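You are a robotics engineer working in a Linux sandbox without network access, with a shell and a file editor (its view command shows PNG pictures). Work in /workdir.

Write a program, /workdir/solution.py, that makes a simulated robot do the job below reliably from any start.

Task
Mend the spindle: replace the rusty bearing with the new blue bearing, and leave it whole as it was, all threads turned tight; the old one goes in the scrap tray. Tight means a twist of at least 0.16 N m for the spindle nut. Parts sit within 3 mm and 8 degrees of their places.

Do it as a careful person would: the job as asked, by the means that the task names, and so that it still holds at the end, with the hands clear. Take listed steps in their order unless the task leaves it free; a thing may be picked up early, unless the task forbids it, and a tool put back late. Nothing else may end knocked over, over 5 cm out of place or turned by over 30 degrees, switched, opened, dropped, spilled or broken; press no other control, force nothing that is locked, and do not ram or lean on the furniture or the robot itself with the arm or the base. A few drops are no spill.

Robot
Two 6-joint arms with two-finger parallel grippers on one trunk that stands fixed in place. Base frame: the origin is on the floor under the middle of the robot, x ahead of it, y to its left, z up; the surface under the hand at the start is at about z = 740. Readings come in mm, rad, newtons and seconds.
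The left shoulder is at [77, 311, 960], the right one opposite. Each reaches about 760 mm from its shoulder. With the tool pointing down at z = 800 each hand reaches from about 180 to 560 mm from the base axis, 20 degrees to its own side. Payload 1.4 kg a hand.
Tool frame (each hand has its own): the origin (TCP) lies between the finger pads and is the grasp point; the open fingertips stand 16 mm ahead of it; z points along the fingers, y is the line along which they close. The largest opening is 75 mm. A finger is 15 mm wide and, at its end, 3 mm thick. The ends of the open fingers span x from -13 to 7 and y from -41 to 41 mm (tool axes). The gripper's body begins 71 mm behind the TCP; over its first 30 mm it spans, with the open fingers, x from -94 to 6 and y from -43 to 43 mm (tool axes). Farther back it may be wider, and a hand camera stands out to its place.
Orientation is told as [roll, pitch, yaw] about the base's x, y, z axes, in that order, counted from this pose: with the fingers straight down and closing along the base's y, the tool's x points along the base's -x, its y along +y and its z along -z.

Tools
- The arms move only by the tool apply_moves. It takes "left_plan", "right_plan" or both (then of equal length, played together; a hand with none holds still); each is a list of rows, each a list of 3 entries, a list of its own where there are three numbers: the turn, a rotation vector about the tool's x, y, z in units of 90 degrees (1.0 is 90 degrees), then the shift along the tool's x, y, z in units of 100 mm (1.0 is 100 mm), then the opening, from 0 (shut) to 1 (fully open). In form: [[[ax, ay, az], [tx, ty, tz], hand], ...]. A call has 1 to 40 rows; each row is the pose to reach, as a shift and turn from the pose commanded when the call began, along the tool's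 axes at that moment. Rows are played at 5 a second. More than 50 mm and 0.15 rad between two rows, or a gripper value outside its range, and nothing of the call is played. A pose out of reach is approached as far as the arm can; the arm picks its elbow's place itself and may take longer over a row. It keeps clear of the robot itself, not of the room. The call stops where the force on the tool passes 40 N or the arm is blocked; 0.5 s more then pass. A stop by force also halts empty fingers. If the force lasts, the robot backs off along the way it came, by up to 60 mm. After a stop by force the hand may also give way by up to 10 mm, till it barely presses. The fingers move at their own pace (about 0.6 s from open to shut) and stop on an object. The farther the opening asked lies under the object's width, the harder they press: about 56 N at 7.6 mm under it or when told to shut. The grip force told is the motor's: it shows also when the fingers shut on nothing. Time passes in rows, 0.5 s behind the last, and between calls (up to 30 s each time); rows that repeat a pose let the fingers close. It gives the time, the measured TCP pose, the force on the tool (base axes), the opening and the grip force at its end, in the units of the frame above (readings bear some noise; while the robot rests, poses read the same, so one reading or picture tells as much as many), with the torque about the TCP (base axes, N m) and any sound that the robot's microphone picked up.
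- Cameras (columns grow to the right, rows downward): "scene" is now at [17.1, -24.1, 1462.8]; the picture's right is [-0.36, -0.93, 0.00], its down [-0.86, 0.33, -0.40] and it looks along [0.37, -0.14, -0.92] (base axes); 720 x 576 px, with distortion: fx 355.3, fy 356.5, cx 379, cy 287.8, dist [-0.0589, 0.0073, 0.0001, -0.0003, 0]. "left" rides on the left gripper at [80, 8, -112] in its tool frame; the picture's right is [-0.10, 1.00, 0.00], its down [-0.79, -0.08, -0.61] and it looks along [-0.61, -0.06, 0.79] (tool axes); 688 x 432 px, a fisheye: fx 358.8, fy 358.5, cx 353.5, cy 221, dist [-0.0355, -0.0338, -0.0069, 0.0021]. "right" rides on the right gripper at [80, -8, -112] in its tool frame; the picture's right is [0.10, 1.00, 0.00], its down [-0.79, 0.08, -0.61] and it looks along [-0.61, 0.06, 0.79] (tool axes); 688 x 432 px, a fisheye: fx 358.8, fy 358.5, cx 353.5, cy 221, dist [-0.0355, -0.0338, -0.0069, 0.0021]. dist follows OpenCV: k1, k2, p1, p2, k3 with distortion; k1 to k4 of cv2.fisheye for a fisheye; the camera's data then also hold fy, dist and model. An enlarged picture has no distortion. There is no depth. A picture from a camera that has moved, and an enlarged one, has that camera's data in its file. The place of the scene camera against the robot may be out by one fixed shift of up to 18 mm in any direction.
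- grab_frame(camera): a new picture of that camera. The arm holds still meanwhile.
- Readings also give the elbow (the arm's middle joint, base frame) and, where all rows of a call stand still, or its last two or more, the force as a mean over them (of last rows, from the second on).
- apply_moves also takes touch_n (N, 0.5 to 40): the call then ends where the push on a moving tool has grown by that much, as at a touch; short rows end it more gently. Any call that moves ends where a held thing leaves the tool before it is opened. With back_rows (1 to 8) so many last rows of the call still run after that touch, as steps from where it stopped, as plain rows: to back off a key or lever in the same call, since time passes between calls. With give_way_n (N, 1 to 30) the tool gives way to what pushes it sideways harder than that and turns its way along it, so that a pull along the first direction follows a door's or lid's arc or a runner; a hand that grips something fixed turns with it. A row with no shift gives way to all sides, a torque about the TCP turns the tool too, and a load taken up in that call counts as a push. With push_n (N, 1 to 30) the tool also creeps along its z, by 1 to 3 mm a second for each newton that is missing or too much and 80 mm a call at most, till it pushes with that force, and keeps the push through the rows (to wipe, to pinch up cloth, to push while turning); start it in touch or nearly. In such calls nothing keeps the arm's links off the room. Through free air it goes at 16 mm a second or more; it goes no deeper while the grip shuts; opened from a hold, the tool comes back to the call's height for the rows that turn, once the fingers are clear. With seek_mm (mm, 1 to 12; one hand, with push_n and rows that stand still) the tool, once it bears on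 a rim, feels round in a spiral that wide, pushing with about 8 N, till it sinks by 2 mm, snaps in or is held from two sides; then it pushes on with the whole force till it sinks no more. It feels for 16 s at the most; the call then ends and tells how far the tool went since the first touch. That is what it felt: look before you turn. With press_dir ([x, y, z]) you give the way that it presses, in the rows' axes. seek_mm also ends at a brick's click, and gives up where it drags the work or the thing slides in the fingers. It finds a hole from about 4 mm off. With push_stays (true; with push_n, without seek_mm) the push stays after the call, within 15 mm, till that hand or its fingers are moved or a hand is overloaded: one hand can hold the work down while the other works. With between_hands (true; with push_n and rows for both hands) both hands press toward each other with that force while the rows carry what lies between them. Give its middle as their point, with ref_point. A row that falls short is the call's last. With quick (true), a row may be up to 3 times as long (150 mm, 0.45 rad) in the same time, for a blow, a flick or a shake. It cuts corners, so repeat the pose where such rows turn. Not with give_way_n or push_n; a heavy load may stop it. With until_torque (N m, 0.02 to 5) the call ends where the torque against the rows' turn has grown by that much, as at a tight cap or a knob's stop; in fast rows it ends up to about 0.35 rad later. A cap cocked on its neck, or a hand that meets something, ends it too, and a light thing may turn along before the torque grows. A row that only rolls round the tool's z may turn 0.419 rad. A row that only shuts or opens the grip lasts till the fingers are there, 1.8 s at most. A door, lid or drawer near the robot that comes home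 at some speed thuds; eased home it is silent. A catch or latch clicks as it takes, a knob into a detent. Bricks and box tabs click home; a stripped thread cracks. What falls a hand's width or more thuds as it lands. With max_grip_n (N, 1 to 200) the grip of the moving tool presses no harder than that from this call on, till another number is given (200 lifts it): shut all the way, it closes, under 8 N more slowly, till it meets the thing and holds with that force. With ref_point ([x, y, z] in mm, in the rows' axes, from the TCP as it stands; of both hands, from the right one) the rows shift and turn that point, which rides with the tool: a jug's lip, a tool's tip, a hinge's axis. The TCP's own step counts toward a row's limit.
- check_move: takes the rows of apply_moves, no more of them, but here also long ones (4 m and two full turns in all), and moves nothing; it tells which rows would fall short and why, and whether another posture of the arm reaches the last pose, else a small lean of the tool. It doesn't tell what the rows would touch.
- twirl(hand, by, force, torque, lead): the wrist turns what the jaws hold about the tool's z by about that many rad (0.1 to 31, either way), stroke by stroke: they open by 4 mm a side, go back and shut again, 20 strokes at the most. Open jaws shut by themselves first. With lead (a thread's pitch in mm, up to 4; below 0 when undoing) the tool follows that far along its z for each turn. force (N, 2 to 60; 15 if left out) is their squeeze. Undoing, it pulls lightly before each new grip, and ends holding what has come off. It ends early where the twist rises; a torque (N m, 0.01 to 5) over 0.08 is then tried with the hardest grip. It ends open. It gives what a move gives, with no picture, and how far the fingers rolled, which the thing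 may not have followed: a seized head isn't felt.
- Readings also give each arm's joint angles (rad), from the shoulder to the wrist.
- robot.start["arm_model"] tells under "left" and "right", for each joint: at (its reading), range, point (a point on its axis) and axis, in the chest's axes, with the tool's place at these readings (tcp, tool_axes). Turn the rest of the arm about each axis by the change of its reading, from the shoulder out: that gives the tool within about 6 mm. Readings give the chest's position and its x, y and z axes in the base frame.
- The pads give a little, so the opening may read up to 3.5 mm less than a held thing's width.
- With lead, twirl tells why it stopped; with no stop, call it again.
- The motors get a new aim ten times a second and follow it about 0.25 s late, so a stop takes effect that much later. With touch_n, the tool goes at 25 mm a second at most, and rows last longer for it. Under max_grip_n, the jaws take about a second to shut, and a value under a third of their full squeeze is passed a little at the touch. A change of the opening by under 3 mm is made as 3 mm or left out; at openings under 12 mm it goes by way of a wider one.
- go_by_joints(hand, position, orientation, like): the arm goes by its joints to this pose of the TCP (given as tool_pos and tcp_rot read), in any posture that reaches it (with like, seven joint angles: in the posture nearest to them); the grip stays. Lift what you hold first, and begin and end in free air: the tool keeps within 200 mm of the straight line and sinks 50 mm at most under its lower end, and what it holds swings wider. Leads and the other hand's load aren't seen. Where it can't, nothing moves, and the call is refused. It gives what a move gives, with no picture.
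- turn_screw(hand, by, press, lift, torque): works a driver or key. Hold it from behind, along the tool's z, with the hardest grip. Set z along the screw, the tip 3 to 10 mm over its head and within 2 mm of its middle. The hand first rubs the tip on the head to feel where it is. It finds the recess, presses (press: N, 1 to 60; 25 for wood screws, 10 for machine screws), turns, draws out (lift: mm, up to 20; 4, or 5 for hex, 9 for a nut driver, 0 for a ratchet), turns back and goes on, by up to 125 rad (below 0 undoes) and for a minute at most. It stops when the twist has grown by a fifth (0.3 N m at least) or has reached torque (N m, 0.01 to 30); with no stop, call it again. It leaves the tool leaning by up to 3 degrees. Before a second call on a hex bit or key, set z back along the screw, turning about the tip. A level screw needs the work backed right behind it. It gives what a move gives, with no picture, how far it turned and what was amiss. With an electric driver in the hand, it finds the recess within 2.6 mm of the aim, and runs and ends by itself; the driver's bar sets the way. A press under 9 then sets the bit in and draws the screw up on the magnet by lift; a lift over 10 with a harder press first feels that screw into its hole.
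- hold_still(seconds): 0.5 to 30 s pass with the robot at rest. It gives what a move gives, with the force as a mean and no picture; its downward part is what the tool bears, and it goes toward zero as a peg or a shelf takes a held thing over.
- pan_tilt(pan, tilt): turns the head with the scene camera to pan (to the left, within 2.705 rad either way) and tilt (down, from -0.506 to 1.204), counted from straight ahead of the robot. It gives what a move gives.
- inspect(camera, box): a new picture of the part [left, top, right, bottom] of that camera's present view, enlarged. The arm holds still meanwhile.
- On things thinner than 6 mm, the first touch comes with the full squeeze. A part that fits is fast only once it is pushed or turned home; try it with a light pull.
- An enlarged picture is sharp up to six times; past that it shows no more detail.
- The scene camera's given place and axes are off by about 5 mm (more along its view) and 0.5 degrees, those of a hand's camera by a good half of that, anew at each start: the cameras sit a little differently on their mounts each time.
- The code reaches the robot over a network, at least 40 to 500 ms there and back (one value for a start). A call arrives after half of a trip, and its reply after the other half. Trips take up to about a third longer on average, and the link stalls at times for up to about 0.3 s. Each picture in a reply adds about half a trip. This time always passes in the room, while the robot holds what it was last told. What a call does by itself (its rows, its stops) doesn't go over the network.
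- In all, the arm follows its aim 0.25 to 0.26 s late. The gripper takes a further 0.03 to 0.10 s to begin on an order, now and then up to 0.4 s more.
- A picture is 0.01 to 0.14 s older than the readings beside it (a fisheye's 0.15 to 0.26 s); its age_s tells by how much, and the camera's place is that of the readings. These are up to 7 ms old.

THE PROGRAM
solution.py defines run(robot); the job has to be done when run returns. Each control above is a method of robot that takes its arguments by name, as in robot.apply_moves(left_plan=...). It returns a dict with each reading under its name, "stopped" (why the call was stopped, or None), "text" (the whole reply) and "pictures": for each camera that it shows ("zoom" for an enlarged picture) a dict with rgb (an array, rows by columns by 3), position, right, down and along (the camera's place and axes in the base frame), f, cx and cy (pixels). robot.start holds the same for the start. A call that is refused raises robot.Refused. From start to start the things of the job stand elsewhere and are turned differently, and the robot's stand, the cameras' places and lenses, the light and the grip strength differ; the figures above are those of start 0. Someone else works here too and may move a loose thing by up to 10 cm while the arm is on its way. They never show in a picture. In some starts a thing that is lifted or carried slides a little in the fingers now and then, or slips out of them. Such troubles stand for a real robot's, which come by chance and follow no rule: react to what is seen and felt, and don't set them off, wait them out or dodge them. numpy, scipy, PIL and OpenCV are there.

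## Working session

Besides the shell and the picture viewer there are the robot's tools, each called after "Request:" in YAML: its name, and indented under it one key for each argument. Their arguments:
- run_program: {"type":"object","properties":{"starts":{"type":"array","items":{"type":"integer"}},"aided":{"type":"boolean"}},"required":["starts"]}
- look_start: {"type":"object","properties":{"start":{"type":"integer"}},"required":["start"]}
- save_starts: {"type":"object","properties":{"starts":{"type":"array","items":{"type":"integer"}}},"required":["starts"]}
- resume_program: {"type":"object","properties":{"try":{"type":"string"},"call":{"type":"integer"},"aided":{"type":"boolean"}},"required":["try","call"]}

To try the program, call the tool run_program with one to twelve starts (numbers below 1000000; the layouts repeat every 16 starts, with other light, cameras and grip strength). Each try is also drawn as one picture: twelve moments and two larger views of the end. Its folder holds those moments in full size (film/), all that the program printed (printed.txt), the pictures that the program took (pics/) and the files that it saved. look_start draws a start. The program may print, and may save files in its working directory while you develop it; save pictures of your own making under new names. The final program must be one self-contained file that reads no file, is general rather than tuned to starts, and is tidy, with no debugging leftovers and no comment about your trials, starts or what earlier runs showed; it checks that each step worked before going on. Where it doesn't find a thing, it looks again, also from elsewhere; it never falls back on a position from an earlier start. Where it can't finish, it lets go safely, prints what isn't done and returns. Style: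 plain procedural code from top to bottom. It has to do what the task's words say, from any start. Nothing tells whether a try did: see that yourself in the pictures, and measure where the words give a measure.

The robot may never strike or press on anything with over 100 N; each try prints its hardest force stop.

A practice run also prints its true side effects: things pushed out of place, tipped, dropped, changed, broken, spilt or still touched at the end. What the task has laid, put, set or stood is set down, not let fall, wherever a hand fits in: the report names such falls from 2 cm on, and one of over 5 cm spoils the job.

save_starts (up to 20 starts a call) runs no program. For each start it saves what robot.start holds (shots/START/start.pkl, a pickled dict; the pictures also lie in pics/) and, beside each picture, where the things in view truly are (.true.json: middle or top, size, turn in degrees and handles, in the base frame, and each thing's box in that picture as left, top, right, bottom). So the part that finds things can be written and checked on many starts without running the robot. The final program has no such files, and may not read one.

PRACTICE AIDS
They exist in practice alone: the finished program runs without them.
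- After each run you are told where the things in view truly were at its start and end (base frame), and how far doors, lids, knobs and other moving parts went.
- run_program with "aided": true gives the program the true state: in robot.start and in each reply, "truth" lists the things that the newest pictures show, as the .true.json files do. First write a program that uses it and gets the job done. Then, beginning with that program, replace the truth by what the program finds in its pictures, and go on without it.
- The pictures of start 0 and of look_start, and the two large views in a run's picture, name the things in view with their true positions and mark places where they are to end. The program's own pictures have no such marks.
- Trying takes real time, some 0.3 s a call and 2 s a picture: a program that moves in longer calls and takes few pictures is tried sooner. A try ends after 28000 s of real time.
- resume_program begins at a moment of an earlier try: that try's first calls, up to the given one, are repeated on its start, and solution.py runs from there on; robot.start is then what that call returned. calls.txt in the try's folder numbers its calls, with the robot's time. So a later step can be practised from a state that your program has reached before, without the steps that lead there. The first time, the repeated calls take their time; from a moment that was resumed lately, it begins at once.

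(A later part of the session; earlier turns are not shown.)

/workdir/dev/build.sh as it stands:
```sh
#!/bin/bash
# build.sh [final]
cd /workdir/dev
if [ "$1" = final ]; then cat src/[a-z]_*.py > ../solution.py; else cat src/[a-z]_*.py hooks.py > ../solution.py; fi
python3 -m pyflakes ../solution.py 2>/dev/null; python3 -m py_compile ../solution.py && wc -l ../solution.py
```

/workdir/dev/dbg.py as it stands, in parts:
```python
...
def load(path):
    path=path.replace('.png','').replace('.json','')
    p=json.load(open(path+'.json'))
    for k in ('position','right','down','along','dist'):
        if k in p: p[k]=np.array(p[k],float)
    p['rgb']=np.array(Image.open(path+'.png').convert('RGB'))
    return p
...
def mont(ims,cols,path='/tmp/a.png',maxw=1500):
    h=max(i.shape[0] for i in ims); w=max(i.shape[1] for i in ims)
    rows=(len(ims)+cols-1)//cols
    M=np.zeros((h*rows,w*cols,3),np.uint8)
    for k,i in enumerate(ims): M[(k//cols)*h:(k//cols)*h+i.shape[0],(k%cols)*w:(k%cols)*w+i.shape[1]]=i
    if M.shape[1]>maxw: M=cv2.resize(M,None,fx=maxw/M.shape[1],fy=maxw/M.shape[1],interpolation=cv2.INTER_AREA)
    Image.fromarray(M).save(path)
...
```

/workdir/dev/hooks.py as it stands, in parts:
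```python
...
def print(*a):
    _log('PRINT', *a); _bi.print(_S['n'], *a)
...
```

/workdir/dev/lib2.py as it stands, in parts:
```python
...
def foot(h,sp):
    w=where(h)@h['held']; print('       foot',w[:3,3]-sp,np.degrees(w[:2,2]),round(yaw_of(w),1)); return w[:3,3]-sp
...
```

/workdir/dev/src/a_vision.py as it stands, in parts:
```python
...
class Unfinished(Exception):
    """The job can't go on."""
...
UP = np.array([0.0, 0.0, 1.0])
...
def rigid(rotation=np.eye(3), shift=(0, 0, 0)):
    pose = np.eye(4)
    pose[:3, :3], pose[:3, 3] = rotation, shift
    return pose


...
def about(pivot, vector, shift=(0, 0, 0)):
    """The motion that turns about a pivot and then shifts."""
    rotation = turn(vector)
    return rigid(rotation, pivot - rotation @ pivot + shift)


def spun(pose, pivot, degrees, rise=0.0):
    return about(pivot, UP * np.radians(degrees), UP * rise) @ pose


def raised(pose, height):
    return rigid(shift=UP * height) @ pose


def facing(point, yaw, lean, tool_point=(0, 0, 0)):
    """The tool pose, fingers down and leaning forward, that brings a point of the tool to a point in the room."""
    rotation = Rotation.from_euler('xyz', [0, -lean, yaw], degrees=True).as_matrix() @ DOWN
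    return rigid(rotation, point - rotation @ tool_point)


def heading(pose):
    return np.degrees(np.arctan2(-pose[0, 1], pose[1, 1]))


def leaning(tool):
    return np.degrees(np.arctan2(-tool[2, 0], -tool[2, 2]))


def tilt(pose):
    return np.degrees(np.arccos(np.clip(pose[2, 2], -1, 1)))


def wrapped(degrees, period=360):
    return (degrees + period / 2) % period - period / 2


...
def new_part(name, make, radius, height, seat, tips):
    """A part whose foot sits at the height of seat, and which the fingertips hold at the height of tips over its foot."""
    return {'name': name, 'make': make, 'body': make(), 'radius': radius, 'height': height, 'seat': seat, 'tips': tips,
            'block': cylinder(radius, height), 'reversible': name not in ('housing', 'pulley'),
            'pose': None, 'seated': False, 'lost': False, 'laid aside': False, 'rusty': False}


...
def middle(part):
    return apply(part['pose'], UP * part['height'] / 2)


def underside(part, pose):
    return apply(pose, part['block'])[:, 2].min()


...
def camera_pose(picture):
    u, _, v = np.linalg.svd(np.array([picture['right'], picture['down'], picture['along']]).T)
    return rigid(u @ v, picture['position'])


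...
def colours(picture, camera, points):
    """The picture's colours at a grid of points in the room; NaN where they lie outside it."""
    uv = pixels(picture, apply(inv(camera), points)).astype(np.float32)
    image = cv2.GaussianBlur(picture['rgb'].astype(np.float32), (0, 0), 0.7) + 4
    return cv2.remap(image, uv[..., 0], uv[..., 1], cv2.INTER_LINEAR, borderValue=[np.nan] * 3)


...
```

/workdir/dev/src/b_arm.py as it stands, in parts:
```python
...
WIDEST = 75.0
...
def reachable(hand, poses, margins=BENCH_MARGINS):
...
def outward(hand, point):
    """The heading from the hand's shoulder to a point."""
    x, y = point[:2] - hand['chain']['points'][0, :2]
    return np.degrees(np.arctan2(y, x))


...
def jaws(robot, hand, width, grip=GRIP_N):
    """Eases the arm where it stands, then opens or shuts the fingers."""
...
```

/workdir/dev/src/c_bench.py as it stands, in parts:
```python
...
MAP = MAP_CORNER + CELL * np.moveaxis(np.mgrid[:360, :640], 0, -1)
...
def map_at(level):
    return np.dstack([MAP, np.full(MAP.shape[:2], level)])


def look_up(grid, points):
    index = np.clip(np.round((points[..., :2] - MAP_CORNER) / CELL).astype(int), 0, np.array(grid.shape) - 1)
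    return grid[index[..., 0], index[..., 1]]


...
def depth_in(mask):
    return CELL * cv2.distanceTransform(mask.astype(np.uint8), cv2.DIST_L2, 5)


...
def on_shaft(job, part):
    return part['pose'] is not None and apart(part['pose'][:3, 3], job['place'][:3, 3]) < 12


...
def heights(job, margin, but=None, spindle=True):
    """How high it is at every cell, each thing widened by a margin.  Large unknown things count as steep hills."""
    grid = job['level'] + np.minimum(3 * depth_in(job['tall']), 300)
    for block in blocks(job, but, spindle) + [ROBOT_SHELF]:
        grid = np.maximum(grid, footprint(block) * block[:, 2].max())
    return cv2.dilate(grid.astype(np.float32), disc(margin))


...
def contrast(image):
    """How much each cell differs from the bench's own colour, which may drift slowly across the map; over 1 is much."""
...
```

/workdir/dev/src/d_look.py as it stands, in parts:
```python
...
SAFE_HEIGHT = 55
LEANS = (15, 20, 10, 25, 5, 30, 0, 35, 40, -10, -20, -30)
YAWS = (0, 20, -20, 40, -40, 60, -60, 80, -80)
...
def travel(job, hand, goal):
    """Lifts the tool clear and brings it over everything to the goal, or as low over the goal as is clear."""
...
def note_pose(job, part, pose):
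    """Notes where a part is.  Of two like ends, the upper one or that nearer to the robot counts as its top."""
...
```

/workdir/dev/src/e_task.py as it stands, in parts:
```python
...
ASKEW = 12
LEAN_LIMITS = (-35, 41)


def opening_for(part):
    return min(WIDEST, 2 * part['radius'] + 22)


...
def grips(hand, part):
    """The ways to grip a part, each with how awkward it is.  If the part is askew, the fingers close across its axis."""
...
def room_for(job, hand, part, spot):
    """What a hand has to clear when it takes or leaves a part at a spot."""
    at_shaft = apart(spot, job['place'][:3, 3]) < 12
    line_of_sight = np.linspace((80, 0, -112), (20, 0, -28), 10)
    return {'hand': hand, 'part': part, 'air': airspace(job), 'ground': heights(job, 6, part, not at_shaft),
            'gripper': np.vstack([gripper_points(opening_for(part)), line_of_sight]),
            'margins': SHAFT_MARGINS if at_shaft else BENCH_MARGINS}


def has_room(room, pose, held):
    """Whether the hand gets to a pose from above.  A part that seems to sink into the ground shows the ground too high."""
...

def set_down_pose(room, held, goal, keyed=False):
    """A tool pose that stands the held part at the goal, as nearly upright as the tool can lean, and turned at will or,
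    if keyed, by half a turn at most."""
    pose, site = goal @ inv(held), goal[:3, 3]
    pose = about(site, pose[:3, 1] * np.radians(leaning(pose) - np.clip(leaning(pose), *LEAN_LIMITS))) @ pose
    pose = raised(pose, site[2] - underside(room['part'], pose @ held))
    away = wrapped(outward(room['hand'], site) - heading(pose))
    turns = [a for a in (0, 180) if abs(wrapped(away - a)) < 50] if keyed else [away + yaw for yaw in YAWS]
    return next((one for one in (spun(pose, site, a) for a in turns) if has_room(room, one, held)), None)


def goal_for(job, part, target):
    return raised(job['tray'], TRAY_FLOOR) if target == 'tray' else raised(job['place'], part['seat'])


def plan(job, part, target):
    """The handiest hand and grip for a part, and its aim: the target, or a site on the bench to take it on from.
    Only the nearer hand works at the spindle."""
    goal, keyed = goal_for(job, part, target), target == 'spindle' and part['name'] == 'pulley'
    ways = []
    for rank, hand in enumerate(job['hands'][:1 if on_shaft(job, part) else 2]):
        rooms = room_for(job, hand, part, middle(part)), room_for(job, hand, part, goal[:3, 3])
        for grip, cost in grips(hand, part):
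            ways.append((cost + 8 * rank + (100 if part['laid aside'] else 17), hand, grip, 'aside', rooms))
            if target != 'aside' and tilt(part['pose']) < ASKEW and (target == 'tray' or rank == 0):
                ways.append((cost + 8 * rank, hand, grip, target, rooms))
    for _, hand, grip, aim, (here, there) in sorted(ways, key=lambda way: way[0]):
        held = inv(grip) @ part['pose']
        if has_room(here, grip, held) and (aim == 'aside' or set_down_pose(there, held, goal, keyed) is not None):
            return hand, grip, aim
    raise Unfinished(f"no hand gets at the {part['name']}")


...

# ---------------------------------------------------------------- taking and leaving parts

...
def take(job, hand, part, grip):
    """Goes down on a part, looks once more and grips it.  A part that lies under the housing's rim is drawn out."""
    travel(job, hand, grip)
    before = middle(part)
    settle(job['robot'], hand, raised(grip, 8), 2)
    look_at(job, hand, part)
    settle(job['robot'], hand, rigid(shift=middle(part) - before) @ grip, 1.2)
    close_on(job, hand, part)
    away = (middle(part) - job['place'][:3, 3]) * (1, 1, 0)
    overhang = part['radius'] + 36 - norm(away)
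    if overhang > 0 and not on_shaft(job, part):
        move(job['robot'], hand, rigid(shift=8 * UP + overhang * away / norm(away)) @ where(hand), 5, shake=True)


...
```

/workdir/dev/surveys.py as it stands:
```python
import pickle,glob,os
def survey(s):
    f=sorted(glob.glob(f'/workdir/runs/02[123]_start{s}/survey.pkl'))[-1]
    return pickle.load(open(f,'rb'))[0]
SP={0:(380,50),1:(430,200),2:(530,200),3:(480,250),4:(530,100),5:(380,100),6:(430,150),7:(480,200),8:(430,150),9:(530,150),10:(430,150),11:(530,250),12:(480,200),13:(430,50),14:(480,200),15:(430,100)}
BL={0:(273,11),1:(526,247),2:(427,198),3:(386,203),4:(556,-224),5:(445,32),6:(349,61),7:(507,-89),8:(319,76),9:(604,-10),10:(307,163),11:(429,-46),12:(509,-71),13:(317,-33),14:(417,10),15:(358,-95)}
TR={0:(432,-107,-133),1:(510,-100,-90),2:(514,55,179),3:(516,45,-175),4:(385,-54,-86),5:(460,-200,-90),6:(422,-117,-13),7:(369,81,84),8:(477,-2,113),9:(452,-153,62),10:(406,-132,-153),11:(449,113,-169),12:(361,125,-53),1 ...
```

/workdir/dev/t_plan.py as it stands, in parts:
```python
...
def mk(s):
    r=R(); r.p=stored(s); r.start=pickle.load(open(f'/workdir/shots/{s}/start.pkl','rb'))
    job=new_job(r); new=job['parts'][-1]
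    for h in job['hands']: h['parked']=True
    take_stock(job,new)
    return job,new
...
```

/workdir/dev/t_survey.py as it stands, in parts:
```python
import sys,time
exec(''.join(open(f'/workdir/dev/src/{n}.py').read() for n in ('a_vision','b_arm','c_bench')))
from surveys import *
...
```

Request:
run_program:
  starts: [0,1,2,3,5,6,7,8,10,11,13,15]
  aided: true

```text
start 0: the program ran to its end; ended at 469 s after 121 calls; force stops 0; side effects: none; picture: runs/029_start0/film.png
truly, at the start (base frame, mm): blue bearing middle [273.0, 11.0, 746.0], turned 130.0 degrees; spindle housing middle [380.0, 50.0, 807.0], turned -90.0 degrees; belt pulley middle [380.0, 50.0, 841.0], turned -90.0 degrees; spindle nut middle [380.0, 50.0, 861.0], turned -90.0 degrees; scrap tray top [432.0, -107.0, 744.0], turned -133.0 degrees; scrap tray middle [432.0, -107.0, 753.0], turned -133.0 degrees
truly, at the end (base frame, mm): 
7 ('nut', 's', (-46, 0), 60, 0, 0)
100 Trying again: test drop
120 Giving up: test over
121 Not done: scrap the rusty bearing; fit the new bearing; build the spindle up; tighten the nut
calls 121 clock 469.3 real 435 cpu 68

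start 1: the program ran to its end; ended at 181 s after 62 calls; force stops 0; side effects: none; picture: runs/029_start1/film.png
truly, at the start (base frame, mm): blue bearing middle [526.0, 247.0, 746.0], turned 56.0 degrees; spindle housing middle [430.0, 200.0, 807.0], turned -90.0 degrees; belt pulley middle [430.0, 200.0, 841.0], turned -90.0 degrees; spindle nut middle [430.0, 200.0, 861.0], turned -90.0 degrees; scrap tray top [510.0, -100.0, 744.0], turned -90.0 degrees; scrap tray middle [510.0, -100.0, 753.0], turned -90.0 degrees
truly, at the end (base frame, mm): 
7 ('new bearing', 's', (0, 66), 40, 0, 0)
38 Trying again: the new bearing slipped out of the fingers
61 Giving up: test over
62 Not done: scrap the rusty bearing; fit the new bearing; build the spindle up; tighten the nut
calls 62 clock 181.0 real 177 cpu 22

start 2: the program ran to its end; ended at 147 s after 51 calls; force stops 0; side effects: none; picture: runs/029_start2/film.png
truly, at the start (base frame, mm): blue bearing middle [427.0, 198.0, 746.0], turned 139.0 degrees; spindle housing middle [530.0, 200.0, 807.0], turned -90.0 degrees; belt pulley middle [530.0, 200.0, 841.0], turned -90.0 degrees; spindle nut middle [530.0, 200.0, 861.0], turned -90.0 degrees; scrap tray top [514.0, 55.0, 744.0], turned 179.0 degrees; scrap tray middle [514.0, 55.0, 753.0], turned 179.0 degrees
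truly, at the end (base frame, mm): blue bearing middle [441.0, 287.0, 746.0], turned 154.0 degrees; spindle housing middle [530.0, 200.0, 807.0], turned -90.0 degrees; belt pulley middle [530.0, 200.0, 841.0], turned -90.0 degrees; spindle nut middle [530.0, 200.0, 861.0], turned -90.0 degrees; scrap tray top [514.0, 55.0, 744.0], turned 179.0 degrees
7 ('new bearing', 's', (-52, -10), 50, 0, 0)
50 Giving up: test over
51 Not done: scrap the rusty bearing; fit the new bearing; build the spindle up; tighten the nut
calls 51 clock 146.5 real 151 cpu 17

start 3: the program ran to its end; ended at 624 s after 192 calls; force stops 0; side effects: none; picture: runs/029_start3/film.png
truly, at the start (base frame, mm): blue bearing middle [386.0, 203.0, 746.0], turned 63.0 degrees; spindle housing middle [480.0, 250.0, 807.0], turned -90.0 degrees; belt pulley middle [480.0, 250.0, 841.0], turned -90.0 degrees; spindle nut middle [480.0, 250.0, 861.0], turned -90.0 degrees; scrap tray top [516.0, 45.0, 744.0], turned -175.0 degrees; scrap tray middle [516.0, 45.0, 753.0], turned -175.0 degrees
truly, at the end (base frame, mm): blue bearing middle [386.0, 203.0, 746.0], turned 63.0 degrees; bearing spacer middle [391.0, 122.0, 752.0], turned -110.0 degrees; blue bearing middle [392.0, 410.0, 746.0], turned -64.0 degrees; spindle housing middle [548.0, 362.0, 767.0], turned -76.0 degrees; belt pulley middle [461.0, 369.0, 751.0], turned -74.0 degrees; spindle nut middle [386.0, 338.0, 747.0], turned -144.0 degrees; rusty bearing middle [480.0, 250.0, 788.0], turned -90.0 degrees; scrap tray top [516.0, 45.0, 744.0], turned -175.0 degrees
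7 ('spacer', 's', (-60, -130), 25, 30, -55)
181 Trying again: the left hand doesn't get to its place
191 Giving up: test over
192 Not done: scrap the rusty bearing; fit the new bearing; build the spindle up; tighten the nut
calls 192 clock 623.9 real 552 cpu 26

start 5: the program ran to its end; ended at 528 s after 155 calls; force stops 0; side effects: none; picture: runs/029_start5/film.png
truly, at the start (base frame, mm): blue bearing middle [445.0, 32.0, 746.0], turned 136.0 degrees; spindle housing middle [380.0, 100.0, 807.0], turned -90.0 degrees; belt pulley middle [380.0, 100.0, 841.0], turned -90.0 degrees; spindle nut middle [380.0, 100.0, 861.0], turned -90.0 degrees; scrap tray top [460.0, -200.0, 744.0], turned -90.0 degrees; scrap tray middle [460.0, -200.0, 753.0], turned -90.0 degrees; spindle leaflet middle [642.0, 113.0, 873.0], turned -80.0 degrees
truly, at the end (base frame, mm): blue bearing middle [445.0, 32.0, 746.0], turned 136.0 degrees; bearing spacer middle [380.0, 100.0, 806.0], turned -90.0 degrees; blue bearing middle [380.0, 100.0, 824.0], turned -90.0 degrees; spindle housing middle [385.0, 293.0, 767.0], turned -58.0 degrees; belt pulley middle [449.0, 212.0, 751.0], turned -70.0 degrees; spindle nut middle [375.0, 219.0, 747.0], turned -173.0 degrees; rusty bearing middle [380.0, 100.0, 788.0], turned -90.0 degrees; scrap tray top [460.0, -200.0, 744.0], turned -90.0 degrees; scrap tray middle [460.0, -200.0, 753.0], turned -90.0 degrees
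7 ('housing', 's', (100, 120), 25, 70, -55)
143 Trying again: the left hand doesn't get to its place
154 Giving up: test over
155 Not done: scrap the rusty bearing; fit the new bearing; build the spindle up; tighten the nut
calls 155 clock 527.6 real 458 cpu 20

start 6: the program ran to its end; ended at 522 s after 158 calls; force stops 0; side effects: none; picture: runs/029_start6/film.png
truly, at the start (base frame, mm): blue bearing middle [349.0, 61.0, 746.0], turned 143.0 degrees; spindle housing middle [430.0, 150.0, 807.0], turned -90.0 degrees; belt pulley middle [430.0, 150.0, 841.0], turned -90.0 degrees; spindle nut middle [430.0, 150.0, 861.0], turned -90.0 degrees; scrap tray top [422.0, -117.0, 744.0], turned -13.0 degrees; scrap tray middle [422.0, -117.0, 753.0], turned -13.0 degrees
truly, at the end (base frame, mm): blue bearing middle [349.0, 61.0, 746.0], turned 143.0 degrees; bearing spacer middle [430.0, 150.0, 806.0], turned -90.0 degrees; blue bearing middle [430.0, 150.0, 824.0], turned -90.0 degrees; spindle housing middle [386.0, 339.0, 767.0], turned -61.0 degrees; belt pulley middle [484.0, 267.0, 751.0], turned -73.0 degrees; spindle nut middle [407.0, 269.0, 747.0], turned -171.0 degrees; rusty bearing middle [430.0, 150.0, 788.0], turned -90.0 degrees; scrap tray top [422.0, -117.0, 744.0], turned -13.0 degrees
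7 ('housing', 's', (0, -130), 25, -60, -55)
146 Trying again: the left hand doesn't get to its place
157 Giving up: test over
158 Not done: scrap the rusty bearing; fit the new bearing; build the spindle up; tighten the nut
calls 158 clock 522.0 real 493 cpu 21

start 7: the program ran to its end; ended at 457 s after 137 calls; force stops 0; side effects: none; picture: runs/029_start7/film.png
truly, at the start (base frame, mm): blue bearing middle [507.0, -89.0, 746.0], turned -24.0 degrees; spindle housing middle [480.0, 200.0, 807.0], turned -90.0 degrees; belt pulley middle [480.0, 200.0, 841.0], turned -90.0 degrees; spindle nut middle [480.0, 200.0, 861.0], turned -90.0 degrees; scrap tray top [369.0, 81.0, 744.0], turned 84.0 degrees; scrap tray middle [369.0, 81.0, 753.0], turned 84.0 degrees
truly, at the end (base frame, mm): blue bearing middle [507.0, -89.0, 746.0], turned -24.0 degrees; blue bearing middle [480.0, 200.0, 824.0], turned -90.0 degrees; spindle housing middle [480.0, 200.0, 807.0], turned -90.0 degrees; belt pulley middle [454.0, 317.0, 751.0], turned -73.0 degrees; spindle nut middle [387.0, 283.0, 747.0], turned -150.0 degrees; scrap tray top [369.0, 81.0, 744.0], turned 84.0 degrees
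7 ('pulley', 's', (-20, -140), 40, 60, -55)
126 Trying again: the left hand doesn't get to its place
136 Giving up: test over
137 Not done: scrap the rusty bearing; fit the new bearing; build the spindle up; tighten the nut
calls 137 clock 456.5 real 450 cpu 17

start 8: the program ran to its end; ended at 135 s after 41 calls; force stops 0; side effects: none; picture: runs/029_start8/film.png
truly, at the start (base frame, mm): blue bearing middle [319.0, 76.0, 746.0], turned 3.0 degrees; spindle housing middle [430.0, 150.0, 807.0], turned -90.0 degrees; belt pulley middle [430.0, 150.0, 841.0], turned -90.0 degrees; spindle nut middle [430.0, 150.0, 861.0], turned -90.0 degrees; scrap tray top [477.0, -2.0, 744.0], turned 113.0 degrees; scrap tray middle [477.0, -2.0, 753.0], turned 113.0 degrees
truly, at the end (base frame, mm): blue bearing middle [455.0, 22.0, 750.0], turned 8.0 degrees; spindle housing middle [430.0, 150.0, 807.0], turned -90.0 degrees; belt pulley middle [430.0, 150.0, 841.0], turned -90.0 degrees; spindle nut middle [430.0, 150.0, 861.0], turned -90.0 degrees; scrap tray top [477.0, -2.0, 744.0], turned 112.0 degrees
8 ('new bearing', 't', (30, 15), 60, 0, 0)
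40 Giving up: no hand gets at the new bearing
41 Not done: scrap the rusty bearing; fit the new bearing; build the spindle up; tighten the nut
calls 41 clock 134.9 real 147 cpu 30

start 10: the program ran to its end; ended at 532 s after 156 calls; force stops 0; side effects: none; picture: runs/029_start10/film.png
truly, at the start (base frame, mm): blue bearing middle [307.0, 163.0, 746.0], turned 75.0 degrees; spindle housing middle [430.0, 150.0, 807.0], turned -90.0 degrees; belt pulley middle [430.0, 150.0, 841.0], turned -90.0 degrees; spindle nut middle [430.0, 150.0, 861.0], turned -90.0 degrees; scrap tray top [406.0, -132.0, 744.0], turned -153.0 degrees; scrap tray middle [406.0, -132.0, 753.0], turned -153.0 degrees
truly, at the end (base frame, mm): blue bearing middle [307.0, 163.0, 746.0], turned 75.0 degrees; bearing spacer middle [430.0, 150.0, 806.0], turned -90.0 degrees; blue bearing middle [430.0, 150.0, 824.0], turned -90.0 degrees; spindle housing middle [368.0, 332.0, 767.0], turned -61.0 degrees; belt pulley middle [481.0, 267.0, 751.0], turned -72.0 degrees; spindle nut middle [405.0, 268.0, 747.0], turned -168.0 degrees; rusty bearing middle [430.0, 150.0, 788.0], turned -90.0 degrees; scrap tray top [406.0, -132.0, 744.0], turned -153.0 degrees
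8 ('housing', 's', (0, -130), 25, -60, -55)
144 Trying again: the left hand doesn't get to its place
155 Giving up: test over
156 Not done: scrap the rusty bearing; fit the new bearing; build the spindle up; tighten the nut
calls 156 clock 531.6 real 507 cpu 21

start 11: the program ran to its end; ended at 156 s after 49 calls; force stops 0; side effects: none; picture: runs/029_start11/film.png
truly, at the start (base frame, mm): blue bearing middle [429.0, -46.0, 746.0], turned 80.0 degrees; spindle housing middle [530.0, 250.0, 807.0], turned -90.0 degrees; belt pulley middle [530.0, 250.0, 841.0], turned -90.0 degrees; spindle nut middle [530.0, 250.0, 861.0], turned -90.0 degrees; scrap tray top [449.0, 113.0, 744.0], turned -169.0 degrees; scrap tray middle [449.0, 113.0, 753.0], turned -169.0 degrees
truly, at the end (base frame, mm): blue bearing middle [435.0, 323.0, 746.0], turned 9.0 degrees; spindle housing middle [530.0, 250.0, 807.0], turned -90.0 degrees; belt pulley middle [530.0, 250.0, 841.0], turned -90.0 degrees; spindle nut middle [530.0, 250.0, 861.0], turned -90.0 degrees; scrap tray top [449.0, 113.0, 744.0], turned -169.0 degrees
7 ('new bearing', 't', (0, 56), 40, 0, 0)
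48 Giving up: test over
49 Not done: scrap the rusty bearing; fit the new bearing; build the spindle up; tighten the nut
calls 49 clock 155.8 real 156 cpu 18

start 13: the program ran to its end; ended at 332 s after 98 calls; force stops 0; side effects: none; picture: runs/029_start13/film.png
truly, at the start (base frame, mm): blue bearing middle [317.0, -33.0, 746.0], turned 10.0 degrees; spindle housing middle [430.0, 50.0, 807.0], turned -90.0 degrees; belt pulley middle [430.0, 50.0, 841.0], turned -90.0 degrees; spindle nut middle [430.0, 50.0, 861.0], turned -90.0 degrees; scrap tray top [494.0, -81.0, 744.0], turned -13.0 degrees; scrap tray middle [494.0, -81.0, 753.0], turned -13.0 degrees
truly, at the end (base frame, mm): blue bearing middle [317.0, -33.0, 746.0], turned 10.0 degrees; spindle housing middle [430.0, 50.0, 807.0], turned -90.0 degrees; belt pulley middle [430.0, 50.0, 841.0], turned -90.0 degrees; spindle nut middle [592.0, 39.0, 747.0], turned 167.0 degrees; scrap tray top [494.0, -81.0, 744.0], turned -13.0 degrees
7 ('nut', 's', (52, -10), 110, 0, 0)
95 Trying again: test drop
98 Giving up: test over
98 Not done: scrap the rusty bearing; fit the new bearing; build the spindle up; tighten the nut
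calls 98 clock 330.9 real 283 cpu 16

start 15: the program ran to its end; ended at 742 s after 215 calls; force stops 0; side effects: none; picture: runs/029_start15/film.png
truly, at the start (base frame, mm): blue bearing middle [358.0, -95.0, 746.0], turned -135.0 degrees; spindle housing middle [430.0, 100.0, 807.0], turned -90.0 degrees; belt pulley middle [430.0, 100.0, 841.0], turned -90.0 degrees; spindle nut middle [430.0, 100.0, 861.0], turned -90.0 degrees; scrap tray top [510.0, -200.0, 744.0], turned -90.0 degrees; scrap tray middle [510.0, -200.0, 753.0], turned -90.0 degrees
truly, at the end (base frame, mm): blue bearing middle [358.0, -95.0, 746.0], turned -135.0 degrees; bearing spacer middle [474.0, 299.0, 752.0], turned 61.0 degrees; blue bearing middle [336.0, 26.0, 746.0], turned -105.0 degrees; spindle housing middle [391.0, 287.0, 767.0], turned -64.0 degrees; belt pulley middle [482.0, 216.0, 751.0], turned -73.0 degrees; spindle nut middle [406.0, 216.0, 747.0], turned -179.0 degrees; rusty bearing middle [430.0, 100.0, 788.0], turned -90.0 degrees; scrap tray top [510.0, -200.0, 744.0], turned -90.0 degrees
7 ('spacer', 's', (-10, 50), 30, -60, -55)
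186 Trying again: test drop
214 Giving up: test over
215 Not done: scrap the rusty bearing; fit the new bearing; build the spindle up; tighten the nut
calls 215 clock 742.1 real 660 cpu 36
```

```bash
cd /workdir/runs; ls 029_start0; show(){ echo "=== $1"; grep -v "  fit " 029_start$1/log.txt | awk -v a=$2 -v b=$3 '$1>=a && $1<=b' | grep -E "truth|recognise|plan |PRINT|STOP|touch_down|note_pose|rusty" | sed 's/  */ /g' | cut -c1-125; }; show 0 99 120; show 1 28 61; show 2 28 50; show 8 30 41; show 11 28 49;  show 15 185 215
```

```text
calls.txt
film
film.png
log.txt
pics
printed.txt
solution.py
=== 0
 100 357.3 PRINT Trying again: test drop
 104 372.1 recognise nut 0.19 [ -0.7 0.4 110.6] tilt 0
 106 377.5 recognise nut 0.42 [-107.4 -30.5 10.5] tilt 0
 108 386.5 recognise nut 0.46 [-110.2 -34.6 11.7] tilt 0
 110 395.8 recognise nut 0.42 [-113.4 -27. 12.1] tilt 0
 112 406.8 recognise nut 0.43 [-49. 54.9 21.5] tilt 56
 114 418.7 recognise nut 0.33 [ 13.3 -118.5 1.7] tilt 0
 116 430.6 recognise nut 0.42 [-105.8 -34.9 11. ] tilt 0
 118 442.0 recognise nut 0.26 [13.9 56.9 11.7] tilt 0
 120 455.1 recognise nut 0.80 [-185. 1.8 -1.2] tilt 0
 120 455.1 note_pose nut [-185. 1.8 -1.2] tilt 0.3 yaw -0.0 seated False
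 120 455.1 PRINT Giving up: test over
=== 1
 29 79.8 is_rusty False 0.56
 29 79.8 recognise new bearing 0.66 [-17.4 135.1 -0.3] tilt 0
 29 79.8 note_pose new bearing [-17.4 135.1 -0.3] tilt 0.5 yaw -0.0 seated False
 29 79.8 plan left [-19.9 134.8 19. ] [ -0. -15. 6.2] aside
 32 89.3 is_rusty False 0.62
 32 89.3 recognise new bearing 0.76 [-15.3 133.1 -0. ] tilt 1
 32 89.3 note_pose new bearing [-15.3 133.1 -0. ] tilt 0.6 yaw -0.1 seated False
 32 89.3 plan left [-17.8 132.7 19.3] [ 0. -15. 5.8] aside
 35 99.6 note_pose new bearing [-14.9 133.2 0.1] tilt 0.3 yaw -0.2 seated False
 37 105.2 truth blue bearing (412.0, 334.0, 746.0) -98.0 180
 38 107.9 STOP stopped in row 7 (left hand): the held thing left the tool; the commanded pose is now the measured one
 38 107.9 truth blue bearing (424.0, 338.0, 746.0) -97.0 180
 38 107.9 PRINT Trying again: the new bearing slipped out of the fingers
 42 115.7 is_rusty False 0.57
 42 115.7 recognise new bearing 0.64 [ -4.3 138. -0.3] tilt 0
 42 115.7 note_pose new bearing [ -4.3 138. -0.3] tilt 0.4 yaw -0.0 seated False
 42 115.7 plan left [ -6.8 137.8 18.9] [ -0. -15. 6.4] aside
 45 125.8 is_rusty False 0.63
 45 125.8 recognise new bearing 0.77 [ -2.7 136.4 0.6] tilt 0
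 45 125.8 note_pose new bearing [ -2.7 136.4 0.6] tilt 0.1 yaw -0.0 seated False
 45 125.8 plan left [ -5.2 136.1 19.8] [ 0. -15. 6.2] aside
 49 139.3 note_pose new bearing [ -1.9 135.8 0.4] tilt 0.2 yaw -0.0 seated False
 52 150.3 truth blue bearing (424.0, 337.0, 808.0) -97.0 180
 54 155.8 truth blue bearing (503.0, 314.0, 806.0) -102.0 179
 56 160.5 truth blue bearing (501.0, 313.0, 755.0) -102.0 179
 57 164.4 truth blue bearing (507.0, 313.0, 746.0) -102.0 180
 58 167.9 truth blue bearing (506.0, 312.0, 746.0) -102.0 180
 58 167.9 touch_down n2 l [ 76.8 109. 19.9] [ -0.4 -15.8 1.5] w40.9 tw-0.02 foot [ 79.9 109. 1.6] tilt 0.8 yaw -5.4
 61 172.8 note_pose new bearing [ 79.8 108.6 1.6] tilt 0.3 yaw -5.4 seated False
 61 172.8 PRINT Giving up: test over
=== 2
 30 80.0 is_rusty False 0.54
 30 80.0 recognise new bearing 0.70 [-103.7 -9.3 -0.5] tilt 0
 30 80.0 note_pose new bearing [-103.7 -9.3 -0.5] tilt 0.5 yaw 0.0 seated False
 30 80.0 plan left [-106.9 -8.1 18.9] [ 0. -20. -18.2] aside
 33 89.8 is_rusty False 0.64
 33 89.8 recognise new bearing 0.69 [-105. -10.5 0.4] tilt 0
 33 89.8 note_pose new bearing [-105. -10.5 0.4] tilt 0.4 yaw -0.1 seated False
 33 89.8 plan left [-108.2 -9.5 19.8] [ 0. -20. -18.5] aside
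 36 100.5 note_pose new bearing [-105.2 -9.8 0.4] tilt 0.2 yaw -0.1 seated False
 41 117.3 truth blue bearing (424.0, 190.0, 807.0) 139.0 1
 42 117.3 truth blue bearing (424.0, 190.0, 807.0) 139.0 0
 43 122.8 truth blue bearing (434.0, 286.0, 808.0) 154.0 0
 45 127.2 truth blue bearing (433.0, 286.0, 756.0) 154.0 0
 46 131.0 truth blue bearing (440.0, 287.0, 746.0) 153.0 0
 47 134.2 truth blue bearing (441.0, 287.0, 746.0) 154.0 0
 47 134.2 touch_down n2 l [-92.4 87.9 19.7] [ 0.4 -21.5 -3.7] w41.0 tw-0.06 foot [-89.2 87.8 -0.3] tilt 1.1 yaw 15.2
 50 138.9 note_pose new bearing [-88.9 88.3 0.1] tilt 0.1 yaw 15.2 seated False
 50 138.9 PRINT Giving up: test over
=== 8
 33 93.6 is_rusty True -0.06
 33 93.6 recognise new bearing 0.00 [397.5 340.3 16.3] tilt 78
 35 102.2 recognise new bearing 0.37 [ 0. 0.4 104.1] tilt 0
 37 109.1 is_rusty False 0.57
 37 109.1 recognise new bearing 0.79 [ 27.2 -130.1 2.9] tilt 0
 37 109.1 note_pose new bearing [ 27.2 -130.1 2.9] tilt 0.3 yaw 0.0 seated False
 37 109.1 plan left [ 25.5 -129.6 21.9] [ 0. -10. -14.3] aside
 40 124.5 is_rusty False 0.59
 40 124.5 recognise new bearing 0.81 [ 26.6 -128.5 5.2] tilt 0
 40 124.5 note_pose new bearing [ 26.6 -128.5 5.2] tilt 0.2 yaw -0.1 seated False
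 40 124.5 PRINT Giving up: no hand gets at the new bearing
 41 134.9 PRINT Not done: scrap the rusty bearing; fit the new bearing; build the spindle up; tighten the nut
=== 11
 29 86.8 is_rusty False 0.52
 29 86.8 recognise new bearing 0.70 [-95.5 -49.6 -0.6] tilt 0
 29 86.8 note_pose new bearing [-95.5 -49.6 -0.6] tilt 0.1 yaw 0.0 seated False
 29 86.8 plan left [-96.1 -47.1 18.7] [ 0. -15. -76.2] aside
 32 98.1 is_rusty False 0.43
 32 98.1 recognise new bearing 0.67 [-96.2 -51.4 -0.8] tilt 0
 32 98.1 note_pose new bearing [-96.2 -51.4 -0.8] tilt 0.4 yaw 0.0 seated False
 32 98.1 plan left [-96.8 -48.9 18.5] [ -0. -15. -76.5] aside
 35 109.0 note_pose new bearing [-96. -51.3 -0.2] tilt 0.2 yaw 0.0 seated False
 38 119.9 truth blue bearing (433.0, 201.0, 807.0) -89.0 179
 40 127.0 truth blue bearing (429.0, 321.0, 807.0) 9.0 180
 42 131.9 truth blue bearing (428.0, 322.0, 756.0) 9.0 180
 43 135.1 truth blue bearing (430.0, 322.0, 757.0) 9.0 180
 44 139.1 truth blue bearing (435.0, 323.0, 746.0) 9.0 180
 45 142.6 touch_down n2 l [-95.3 72.2 18.7] [ -0.1 -15.7 21.7] w40.8 tw0.0 foot [-93.3 72.8 -0.4] tilt 0.7 yaw 98.1
 48 147.8 note_pose new bearing [-93.7 73.1 -0.3] tilt 0.3 yaw 98.1 seated False
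 48 147.8 PRINT Giving up: test over
 49 155.8 PRINT Not done: scrap the rusty bearing; fit the new bearing; build the spindle up; tighten the nut
=== 15
 185 630.5 truth bearing spacer (421.0, 137.0, 766.0) -172.0 90
 186 634.3 PRINT Trying again: test drop
 190 650.0 recognise spacer 0.26 [-3.8 -1.8 53.7] tilt 2
 192 656.4 recognise spacer 0.66 [-8.3 26.1 26.7] tilt 90
 192 656.4 note_pose spacer [-8.3 26.1 26.7] tilt 90.0 yaw 99.0 seated False
 192 656.4 plan left [-11.1 43.8 36.1] [ 0. 20. 99.] aside
 195 670.3 recognise spacer 0.62 [-8.2 24.1 26.9] tilt 90
 195 670.3 note_pose spacer [-8.2 24.1 26.9] tilt 90.4 yaw 98.3 seated False
 195 670.3 plan left [-10.8 41.8 36.2] [ 0. 20. 98.3] aside
 200 686.6 note_pose spacer [-8. 24.6 26.5] tilt 90.4 yaw 98.4 seated False
 203 697.4 truth bearing spacer (416.0, 149.0, 771.0) -172.0 90
 204 701.9 truth bearing spacer (416.0, 151.0, 814.0) -172.0 91
 206 710.1 truth bearing spacer (479.0, 297.0, 819.0) 41.0 151
 208 715.3 truth bearing spacer (479.0, 298.0, 767.0) 41.0 151
 209 718.6 truth bearing spacer (482.0, 296.0, 769.0) 41.0 151
 210 722.7 truth bearing spacer (487.0, 297.0, 757.0) 41.0 152
 211 726.3 truth bearing spacer (489.0, 297.0, 757.0) 41.0 153
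 211 726.3 touch_down n2 l [ 51.8 200.5 25.7] [ 0.3 -42.3 -19.9] w27.3 tw0.01 foot [ 51.9 200.5 5.1] tilt 28.4 yaw -19.9
 212 728.0 truth bearing spacer (474.0, 299.0, 752.0) 61.0 180
 214 731.6 recognise spacer 0.84 [ 42.6 199.3 -0.6] tilt 0
 214 731.6 note_pose spacer [ 42.6 199.3 -0.6] tilt 0.3 yaw -0.0 seated False
 214 731.6 PRINT Giving up: test over
 215 742.1 PRINT Not done: scrap the rusty bearing; fit the new bearing; build the spindle up; tighten the nut
```

```bash
cd /workdir/dev; ls ../runs/029_start0/pics | grep scene; python3 - <<'EOF'
import glob
from dbg import load, mont
exec(''.join(open(f).read() for f in sorted(glob.glob('/workdir/dev/src/[a-z]_*.py'))))
f=sorted(glob.glob('/workdir/runs/029_start0/pics/*scene.png'))[-1]
p=load(f); c=colours(p,camera_pose(p),map_at(740.)); u=contrast(c)
top=np.nan_to_num(c).clip(0,255).astype(np.uint8)[::-1,::-1]
m=np.dstack([(u>1)*120+(u>2)*120]*3).astype(np.uint8); m[35]=(255,0,0); m=m[::-1,::-1]
mont([p['rgb'],np.vstack([top,m])],2)
EOF
```

```text
000_scene.json
000_scene.png
005_scene.json
005_scene.png
007_scene.json
007_scene.png
135_scene.json
135_scene.png
```

View /tmp/a.png

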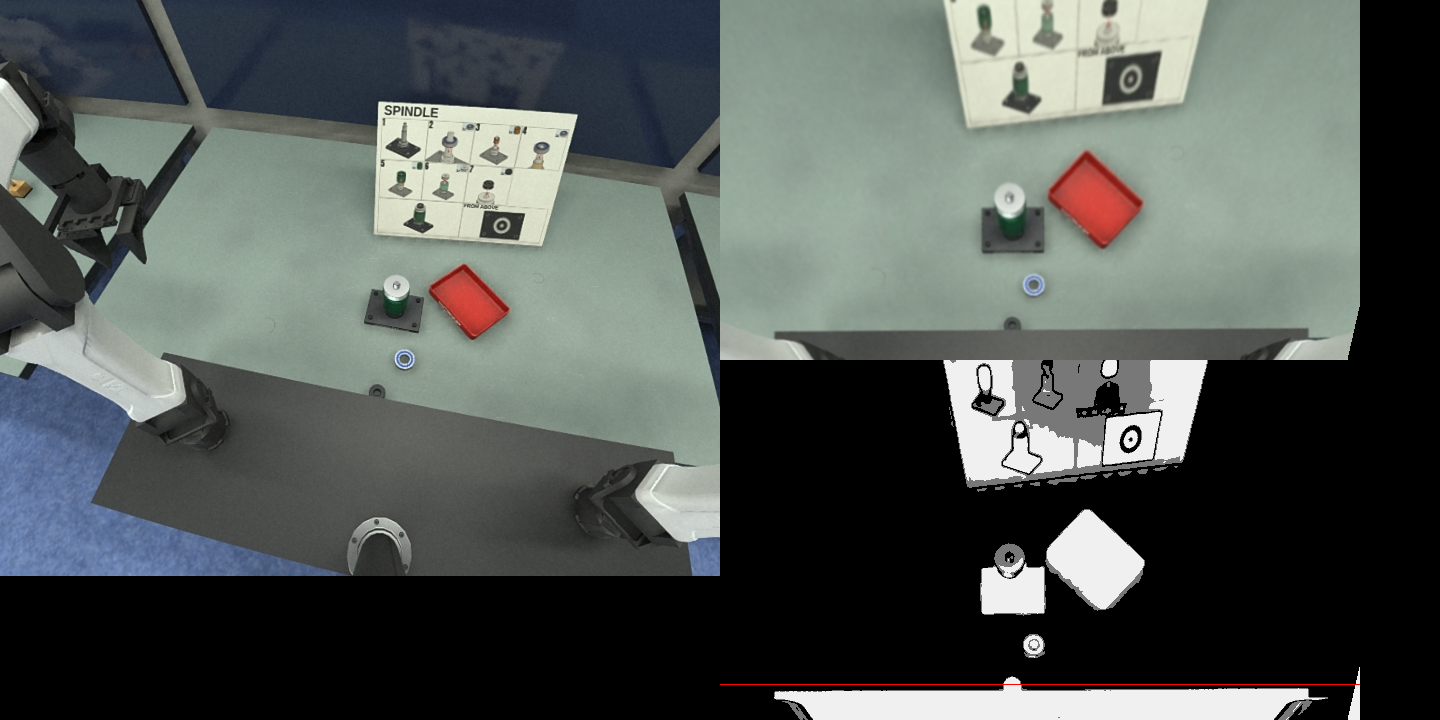

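```bash
cd /workdir/dev; cat > ed.py <<'EOF'
class F:
    def __init__(s,name): s.p='/workdir/dev/'+name; s.s=open(s.p).read()
    def sub(s,a,b):
        assert a in s.s,a
        s.s=s.s.replace(a,b); s.save()
    def between(s,a,b,new):
        i=s.s.index(a); j=s.s.index(b,i) if b else len(s.s); s.s=s.s[:i]+new+s.s[j:]; s.save()
    def save(s): open(s.p,'w').write(s.s)
A,B,C,D,E=[F('src/'+n+'.py') for n in ('a_vision','b_arm','c_bench','d_look','e_task')]
H=F('hooks.py')
EOF
python3 - <<'EOF'
from ed import *
A.sub('''    """A part whose foot sits at the height of seat, and which the fingertips hold at the height of tips over its foot."""''',
'''    """A part whose foot sits at the height of seat, and which the fingertips hold at the height of tips over its foot.
    The open fingers leave it a play on either side."""''')
A.sub("'reversible': name not in ('housing', 'pulley'),","'reversible': name not in ('housing', 'pulley'), 'play': 11,")
E.sub("2 * part['radius'] + 22)","2 * (part['radius'] + part['play']))")
E.sub("'ground': heights(job, 6, part, not at_shaft),","'ground': heights(job, 0.6 * part['play'], part, not at_shaft),")
E.sub("LEAN_LIMITS = (-35, 41)\n","LEAN_LIMITS = ((-46, 52), (-41, 47), (-36, 42), (-28, 36), (-15, 30))\n")
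E.between("def set_down_pose(","def goal_for",'''def set_down_pose(room, held, goal, keyed=False, limits=(-90, 90)):
    """A tool pose that stands the held part at the goal, as nearly upright as the limits of the tool's lean allow, and
    turned at will or, if keyed, by half a turn at most."""
    pose, site = goal @ inv(held), goal[:3, 3]
    pose = about(site, pose[:3, 1] * np.radians(leaning(pose) - np.clip(leaning(pose), *limits))) @ pose
    pose = raised(pose, site[2] - underside(room['part'], pose @ held))
    away = wrapped(outward(room['hand'], site) - heading(pose))
    turns = [a for a in (0, 180) if abs(wrapped(away - a)) < 50] if keyed else [away + yaw for yaw in YAWS]
    return next((one for one in (spun(pose, site, a) for a in turns) if has_room(room, one, held)), None)


''')
E.between("def plan(job","# ---------------------------------------------------------------- taking and",'''def ways(job, part, target):
    """The ways to take a part on towards the target, the handiest first, each as a hand, a grip, an aim (the target, or
    a site on the bench) and the room at the part and at the target.  Only the nearer hand works at the spindle."""
    found = []
    for rank, hand in enumerate(job['hands'][:1 if on_shaft(job, part) else 2]):
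        rooms = [room_for(job, hand, part, spot) for spot in (middle(part), goal_for(job, part, target)[:3, 3])]
        for grip, cost in grips(hand, part):
            found.append((cost + 8 * rank + (100 if part['laid aside'] else 17), hand, grip, 'aside', *rooms))
            if target != 'aside' and tilt(part['pose']) < ASKEW and (target == 'tray' or rank == 0):
                found.append((cost + 8 * rank, hand, grip, target, *rooms))
    return [way[1:] for way in sorted(found, key=lambda way: way[0])]


def plan(job, part, target):
    """The hand, the grip and the aim for a part.  In a tight spot, the fingers open less."""
    goal, keyed = goal_for(job, part, target), target == 'spindle' and part['name'] == 'pulley'
    for play in (11, 7, 4):
        part['play'] = play
        for hand, grip, aim, here, there in ways(job, part, target):
            held = inv(grip) @ part['pose']
            if has_room(here, grip, held) and (aim == 'aside' or set_down_pose(there, held, goal, keyed) is not None):
                return hand, grip, aim
    raise Unfinished(f"no hand gets at the {part['name']}")


def bare_sites(job, hand, shared):
    """Sites on the bare bench near the spindle, the best first, within the hand's reach or, if shared, within both's."""
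    from_spindle = norm(MAP - job['place'][:2, 3], axis=2)
    cost = from_spindle + 1.5 * np.maximum(0, 110 - depth_in(job['bench']))
    cost += 0.4 * norm(MAP - ((300, 0) if shared else (350, 1.2 * hand['chain']['points'][0, 1])), axis=2)
    cost[(depth_in(job['bare'] & (heights(job, 0) < job['level'] + 1)) < 58) | (from_spindle < 120)] = np.inf
    sites = []
    while np.isfinite(cost.min()) and len(sites) < 60:
        site = np.append(MAP[np.unravel_index(cost.argmin(), cost.shape)], job['level'])
        cost[norm(MAP - site[:2], axis=2) < 25] = np.inf
        if all(reachable(one, [facing(site + z * UP, outward(one, site), 20) for z in (15, 90)])
               for one in (job['hands'] if shared else [hand])):
            sites.append(site)
    return sites


def plan_site(job, hand, shared):
    """The tool pose that puts the held part down on a bare site, as upright as it can be."""
    room = room_for(job, hand, hand['part'], np.zeros(3))
    for limits, site in itertools.product(LEAN_LIMITS, bare_sites(job, hand, shared)):
        pose = set_down_pose(room, hand['held'], rigid(shift=site), limits=limits)
        if pose is not None:
            return pose
    raise Unfinished(f"there's no room to lay the {hand['part']['name']} down")


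''')
E.sub('''    travel(job, hand, grip)
    before = middle(part)
''','''    travel(job, hand, grip)
    if abs(hand['opening'] * WIDEST - opening_for(part)) > 1:
        jaws(job['robot'], hand, opening_for(part))
    before = middle(part)
''')
D.sub("LEANS = (15, 20, 10, 25, 5, 30, 0, 35, 40, -10, -20, -30)","LEANS = range(-40, 50, 5)")
EOF
cat > t_lie.py <<'EOF'
import sys
from t_plan import *
rng=np.random.default_rng(int(sys.argv[1]))
for s in map(int,sys.argv[1:]):
    job,new=mk(s); c=job['place'][:3,3]
    for name,over in [('nut',0),('nut',0),('spacer',90),('spacer',90),('housing',90),('housing',90),('housing',90),('pulley',90),('pulley',180),('pulley',180),('housing',180)]:
        p=[q for q in job['parts'] if q['name']==name][0]; old=p['pose']; p['seated']=False
        free=depth_in(job['bench']&(heights(job,0,p)<job['level']+1))
        while True:
            spot=c+np.append(rng.uniform(-200,200,2),0)
            if look_up(free,spot)>p['radius']+(2 if over!=90 else 8): break
        out=[]; t=time.time(); yaw=rng.uniform(0,360); o=over
        try:
            for k in range(4):
                R=Rotation.from_euler('xyz',[0,o,yaw],degrees=True).as_matrix(); T=rigid(R,spot)@rigid(shift=-UP*p['height']/2); note_pose(job,p,raised(T,job['level']-underside(p,T)))
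                h,g,aim=plan(job,p,'aside'); h['part']=p; h['held']=inv(g)@p['pose']
                q=plan_site(job,h,False); P=q@h['held']; h['part']=None
                out.append(f"{h['side'][0]}{wrapped(heading(g)-outward(h,g[:3,3])):.0f}/{leaning(g):.0f}p{p['play']}>{wrapped(heading(q)-outward(h,q[:3,3])):.0f}/{leaning(q):.0f}={tilt(P):.0f}")
                lo,hi=(44,107) if name=='pulley' else (44,135)
                o=0 if tilt(P)<lo else 90 if tilt(P)<hi else 180; yaw=np.degrees(np.arctan2(P[1,2],P[0,2])); spot=P[:3,3]*(1,1,0)+UP*c[2]
                if o==0: break
        except Unfinished as e: out.append(str(e)); 
        for h in job['hands']: h['part']=None
        print(s,name,over,' '.join(out),'OK' if o==0 and 'no ' not in out[-1] else 'FAIL',round(time.time()-t)); p['pose']=old; p['seated']=True
EOF
bash build.sh; (timeout 560 python3 t_lie.py 1 4 > /tmp/p1.txt 2>&1 & timeout 560 python3 t_lie.py 6 13 > /tmp/p2.txt 2>&1; wait); cat /tmp/p1.txt /tmp/p2.txt | cut -c1-150
```

```text
1680 ../solution.py
1 nut 0 l0/15p11>0/15=0 OK 1
1 nut 0 l0/25p11>0/25=0 OK 1
1 spacer 90 l33/40p11>79/-46=4 OK 1
1 spacer 90 no hand gets at the spacer FAIL 1
1 housing 90 l101/-30p11>-60/52=8 OK 1
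1 housing 90 l97/-30p11>-60/52=8 OK 1
1 housing 90 l-28/-10p11>-59/52=28 OK 1
1 pulley 90 l28/-15p11>-60/52=23 OK 1
1 pulley 180 l0/45p11>81/-46=89 l-100/10p11>-59/52=48 l-59/5p11>-60/52=43 OK 2
1 pulley 180 l0/45p11>81/-46=89 l-100/10p11>-59/52=48 l-59/5p11>-60/52=43 OK 2
1 housing 180 l0/45p11>85/-46=89 l-99/10p11>-57/52=48 l-59/5p11>-58/52=43 OK 2
4 nut 0 l0/40p11>0/40=0 OK 1
4 nut 0 no hand gets at the nut FAIL 1
4 spacer 90 no hand gets at the spacer FAIL 1
4 spacer 90 l-97/-30p11>0/47=13 OK 1
4 housing 90 l-38/-25p11>0/52=13 OK 1
4 housing 90 l-48/20p11>0/52=58 l0/-0p11>0/52=38 OK 1
4 housing 90 l-24/45p11>79/-45=0 OK 1
4 pulley 90 r40/45p11>-79/-45=0 OK 2
4 pulley 180 l0/45p11>81/-46=89 l-99/-30p11>0/47=13 OK 1
4 pulley 180 r20/45p11>-81/-46=89 l-15/45p11>79/-45=0 OK 2
4 housing 180 l79/-40p11>0/52=88 l0/-0p11>0/52=38 OK 1
6 nut 0 l0/25p11>0/25=0 OK 1
6 nut 0 l0/20p11>0/20=0 OK 1
6 spacer 90 l7/-15p11>81/-46=59 l-100/15p11>-59/47=58 l-61/45p11>79/-45=0 OK 2
6 spacer 90 no hand gets at the spacer FAIL 1
6 housing 90 l1/-15p11>-59/52=23 OK 1
6 housing 90 l52/-5p11>83/-46=49 l-99/15p11>-57/52=53 l-59/10p11>-57/52=48 l-59/10p11>-57/52=48 FAIL 3
6 housing 90 no hand gets at the housing FAIL 1
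6 pulley 90 l8/45p11>79/-45=0 OK 1
6 pulley 180 l59/-35p11>-59/52=93 l-60/5p11>-60/52=43 OK 1
6 pulley 180 l79/-40p11>-59/52=88 l-60/5p11>-60/52=43 OK 1
6 housing 180 l-20/45p11>85/-46=89 l-99/15p11>-57/52=53 l-59/10p11>-57/52=48 l-59/10p11>-57/52=48 FAIL 2
13 nut 0 l0/20p11>0/20=0 OK 1
13 nut 0 l-20/15p11>0/15=0 OK 1
13 spacer 90 r47/45p11>79/-45=0 OK 1
13 spacer 90 l-118/-30p11>40/47=13 OK 1
13 housing 90 l54/-30p11>60/52=8 OK 1
13 housing 90 l15/35p11>80/-46=9 OK 1
13 housing 90 r-5/40p11>79/-46=4 OK 1
13 pulley 90 l42/5p11>-60/52=43 OK 1
13 pulley 180 l0/45p11>81/-46=89 r7/30p11>79/-46=14 OK 1
13 pulley 180 l0/45p11>81/-46=89 r7/30p11>79/-46=14 OK 1
13 housing 180 l0/45p11>84/-46=89 l82/25p11>81/-46=19 OK 1
```

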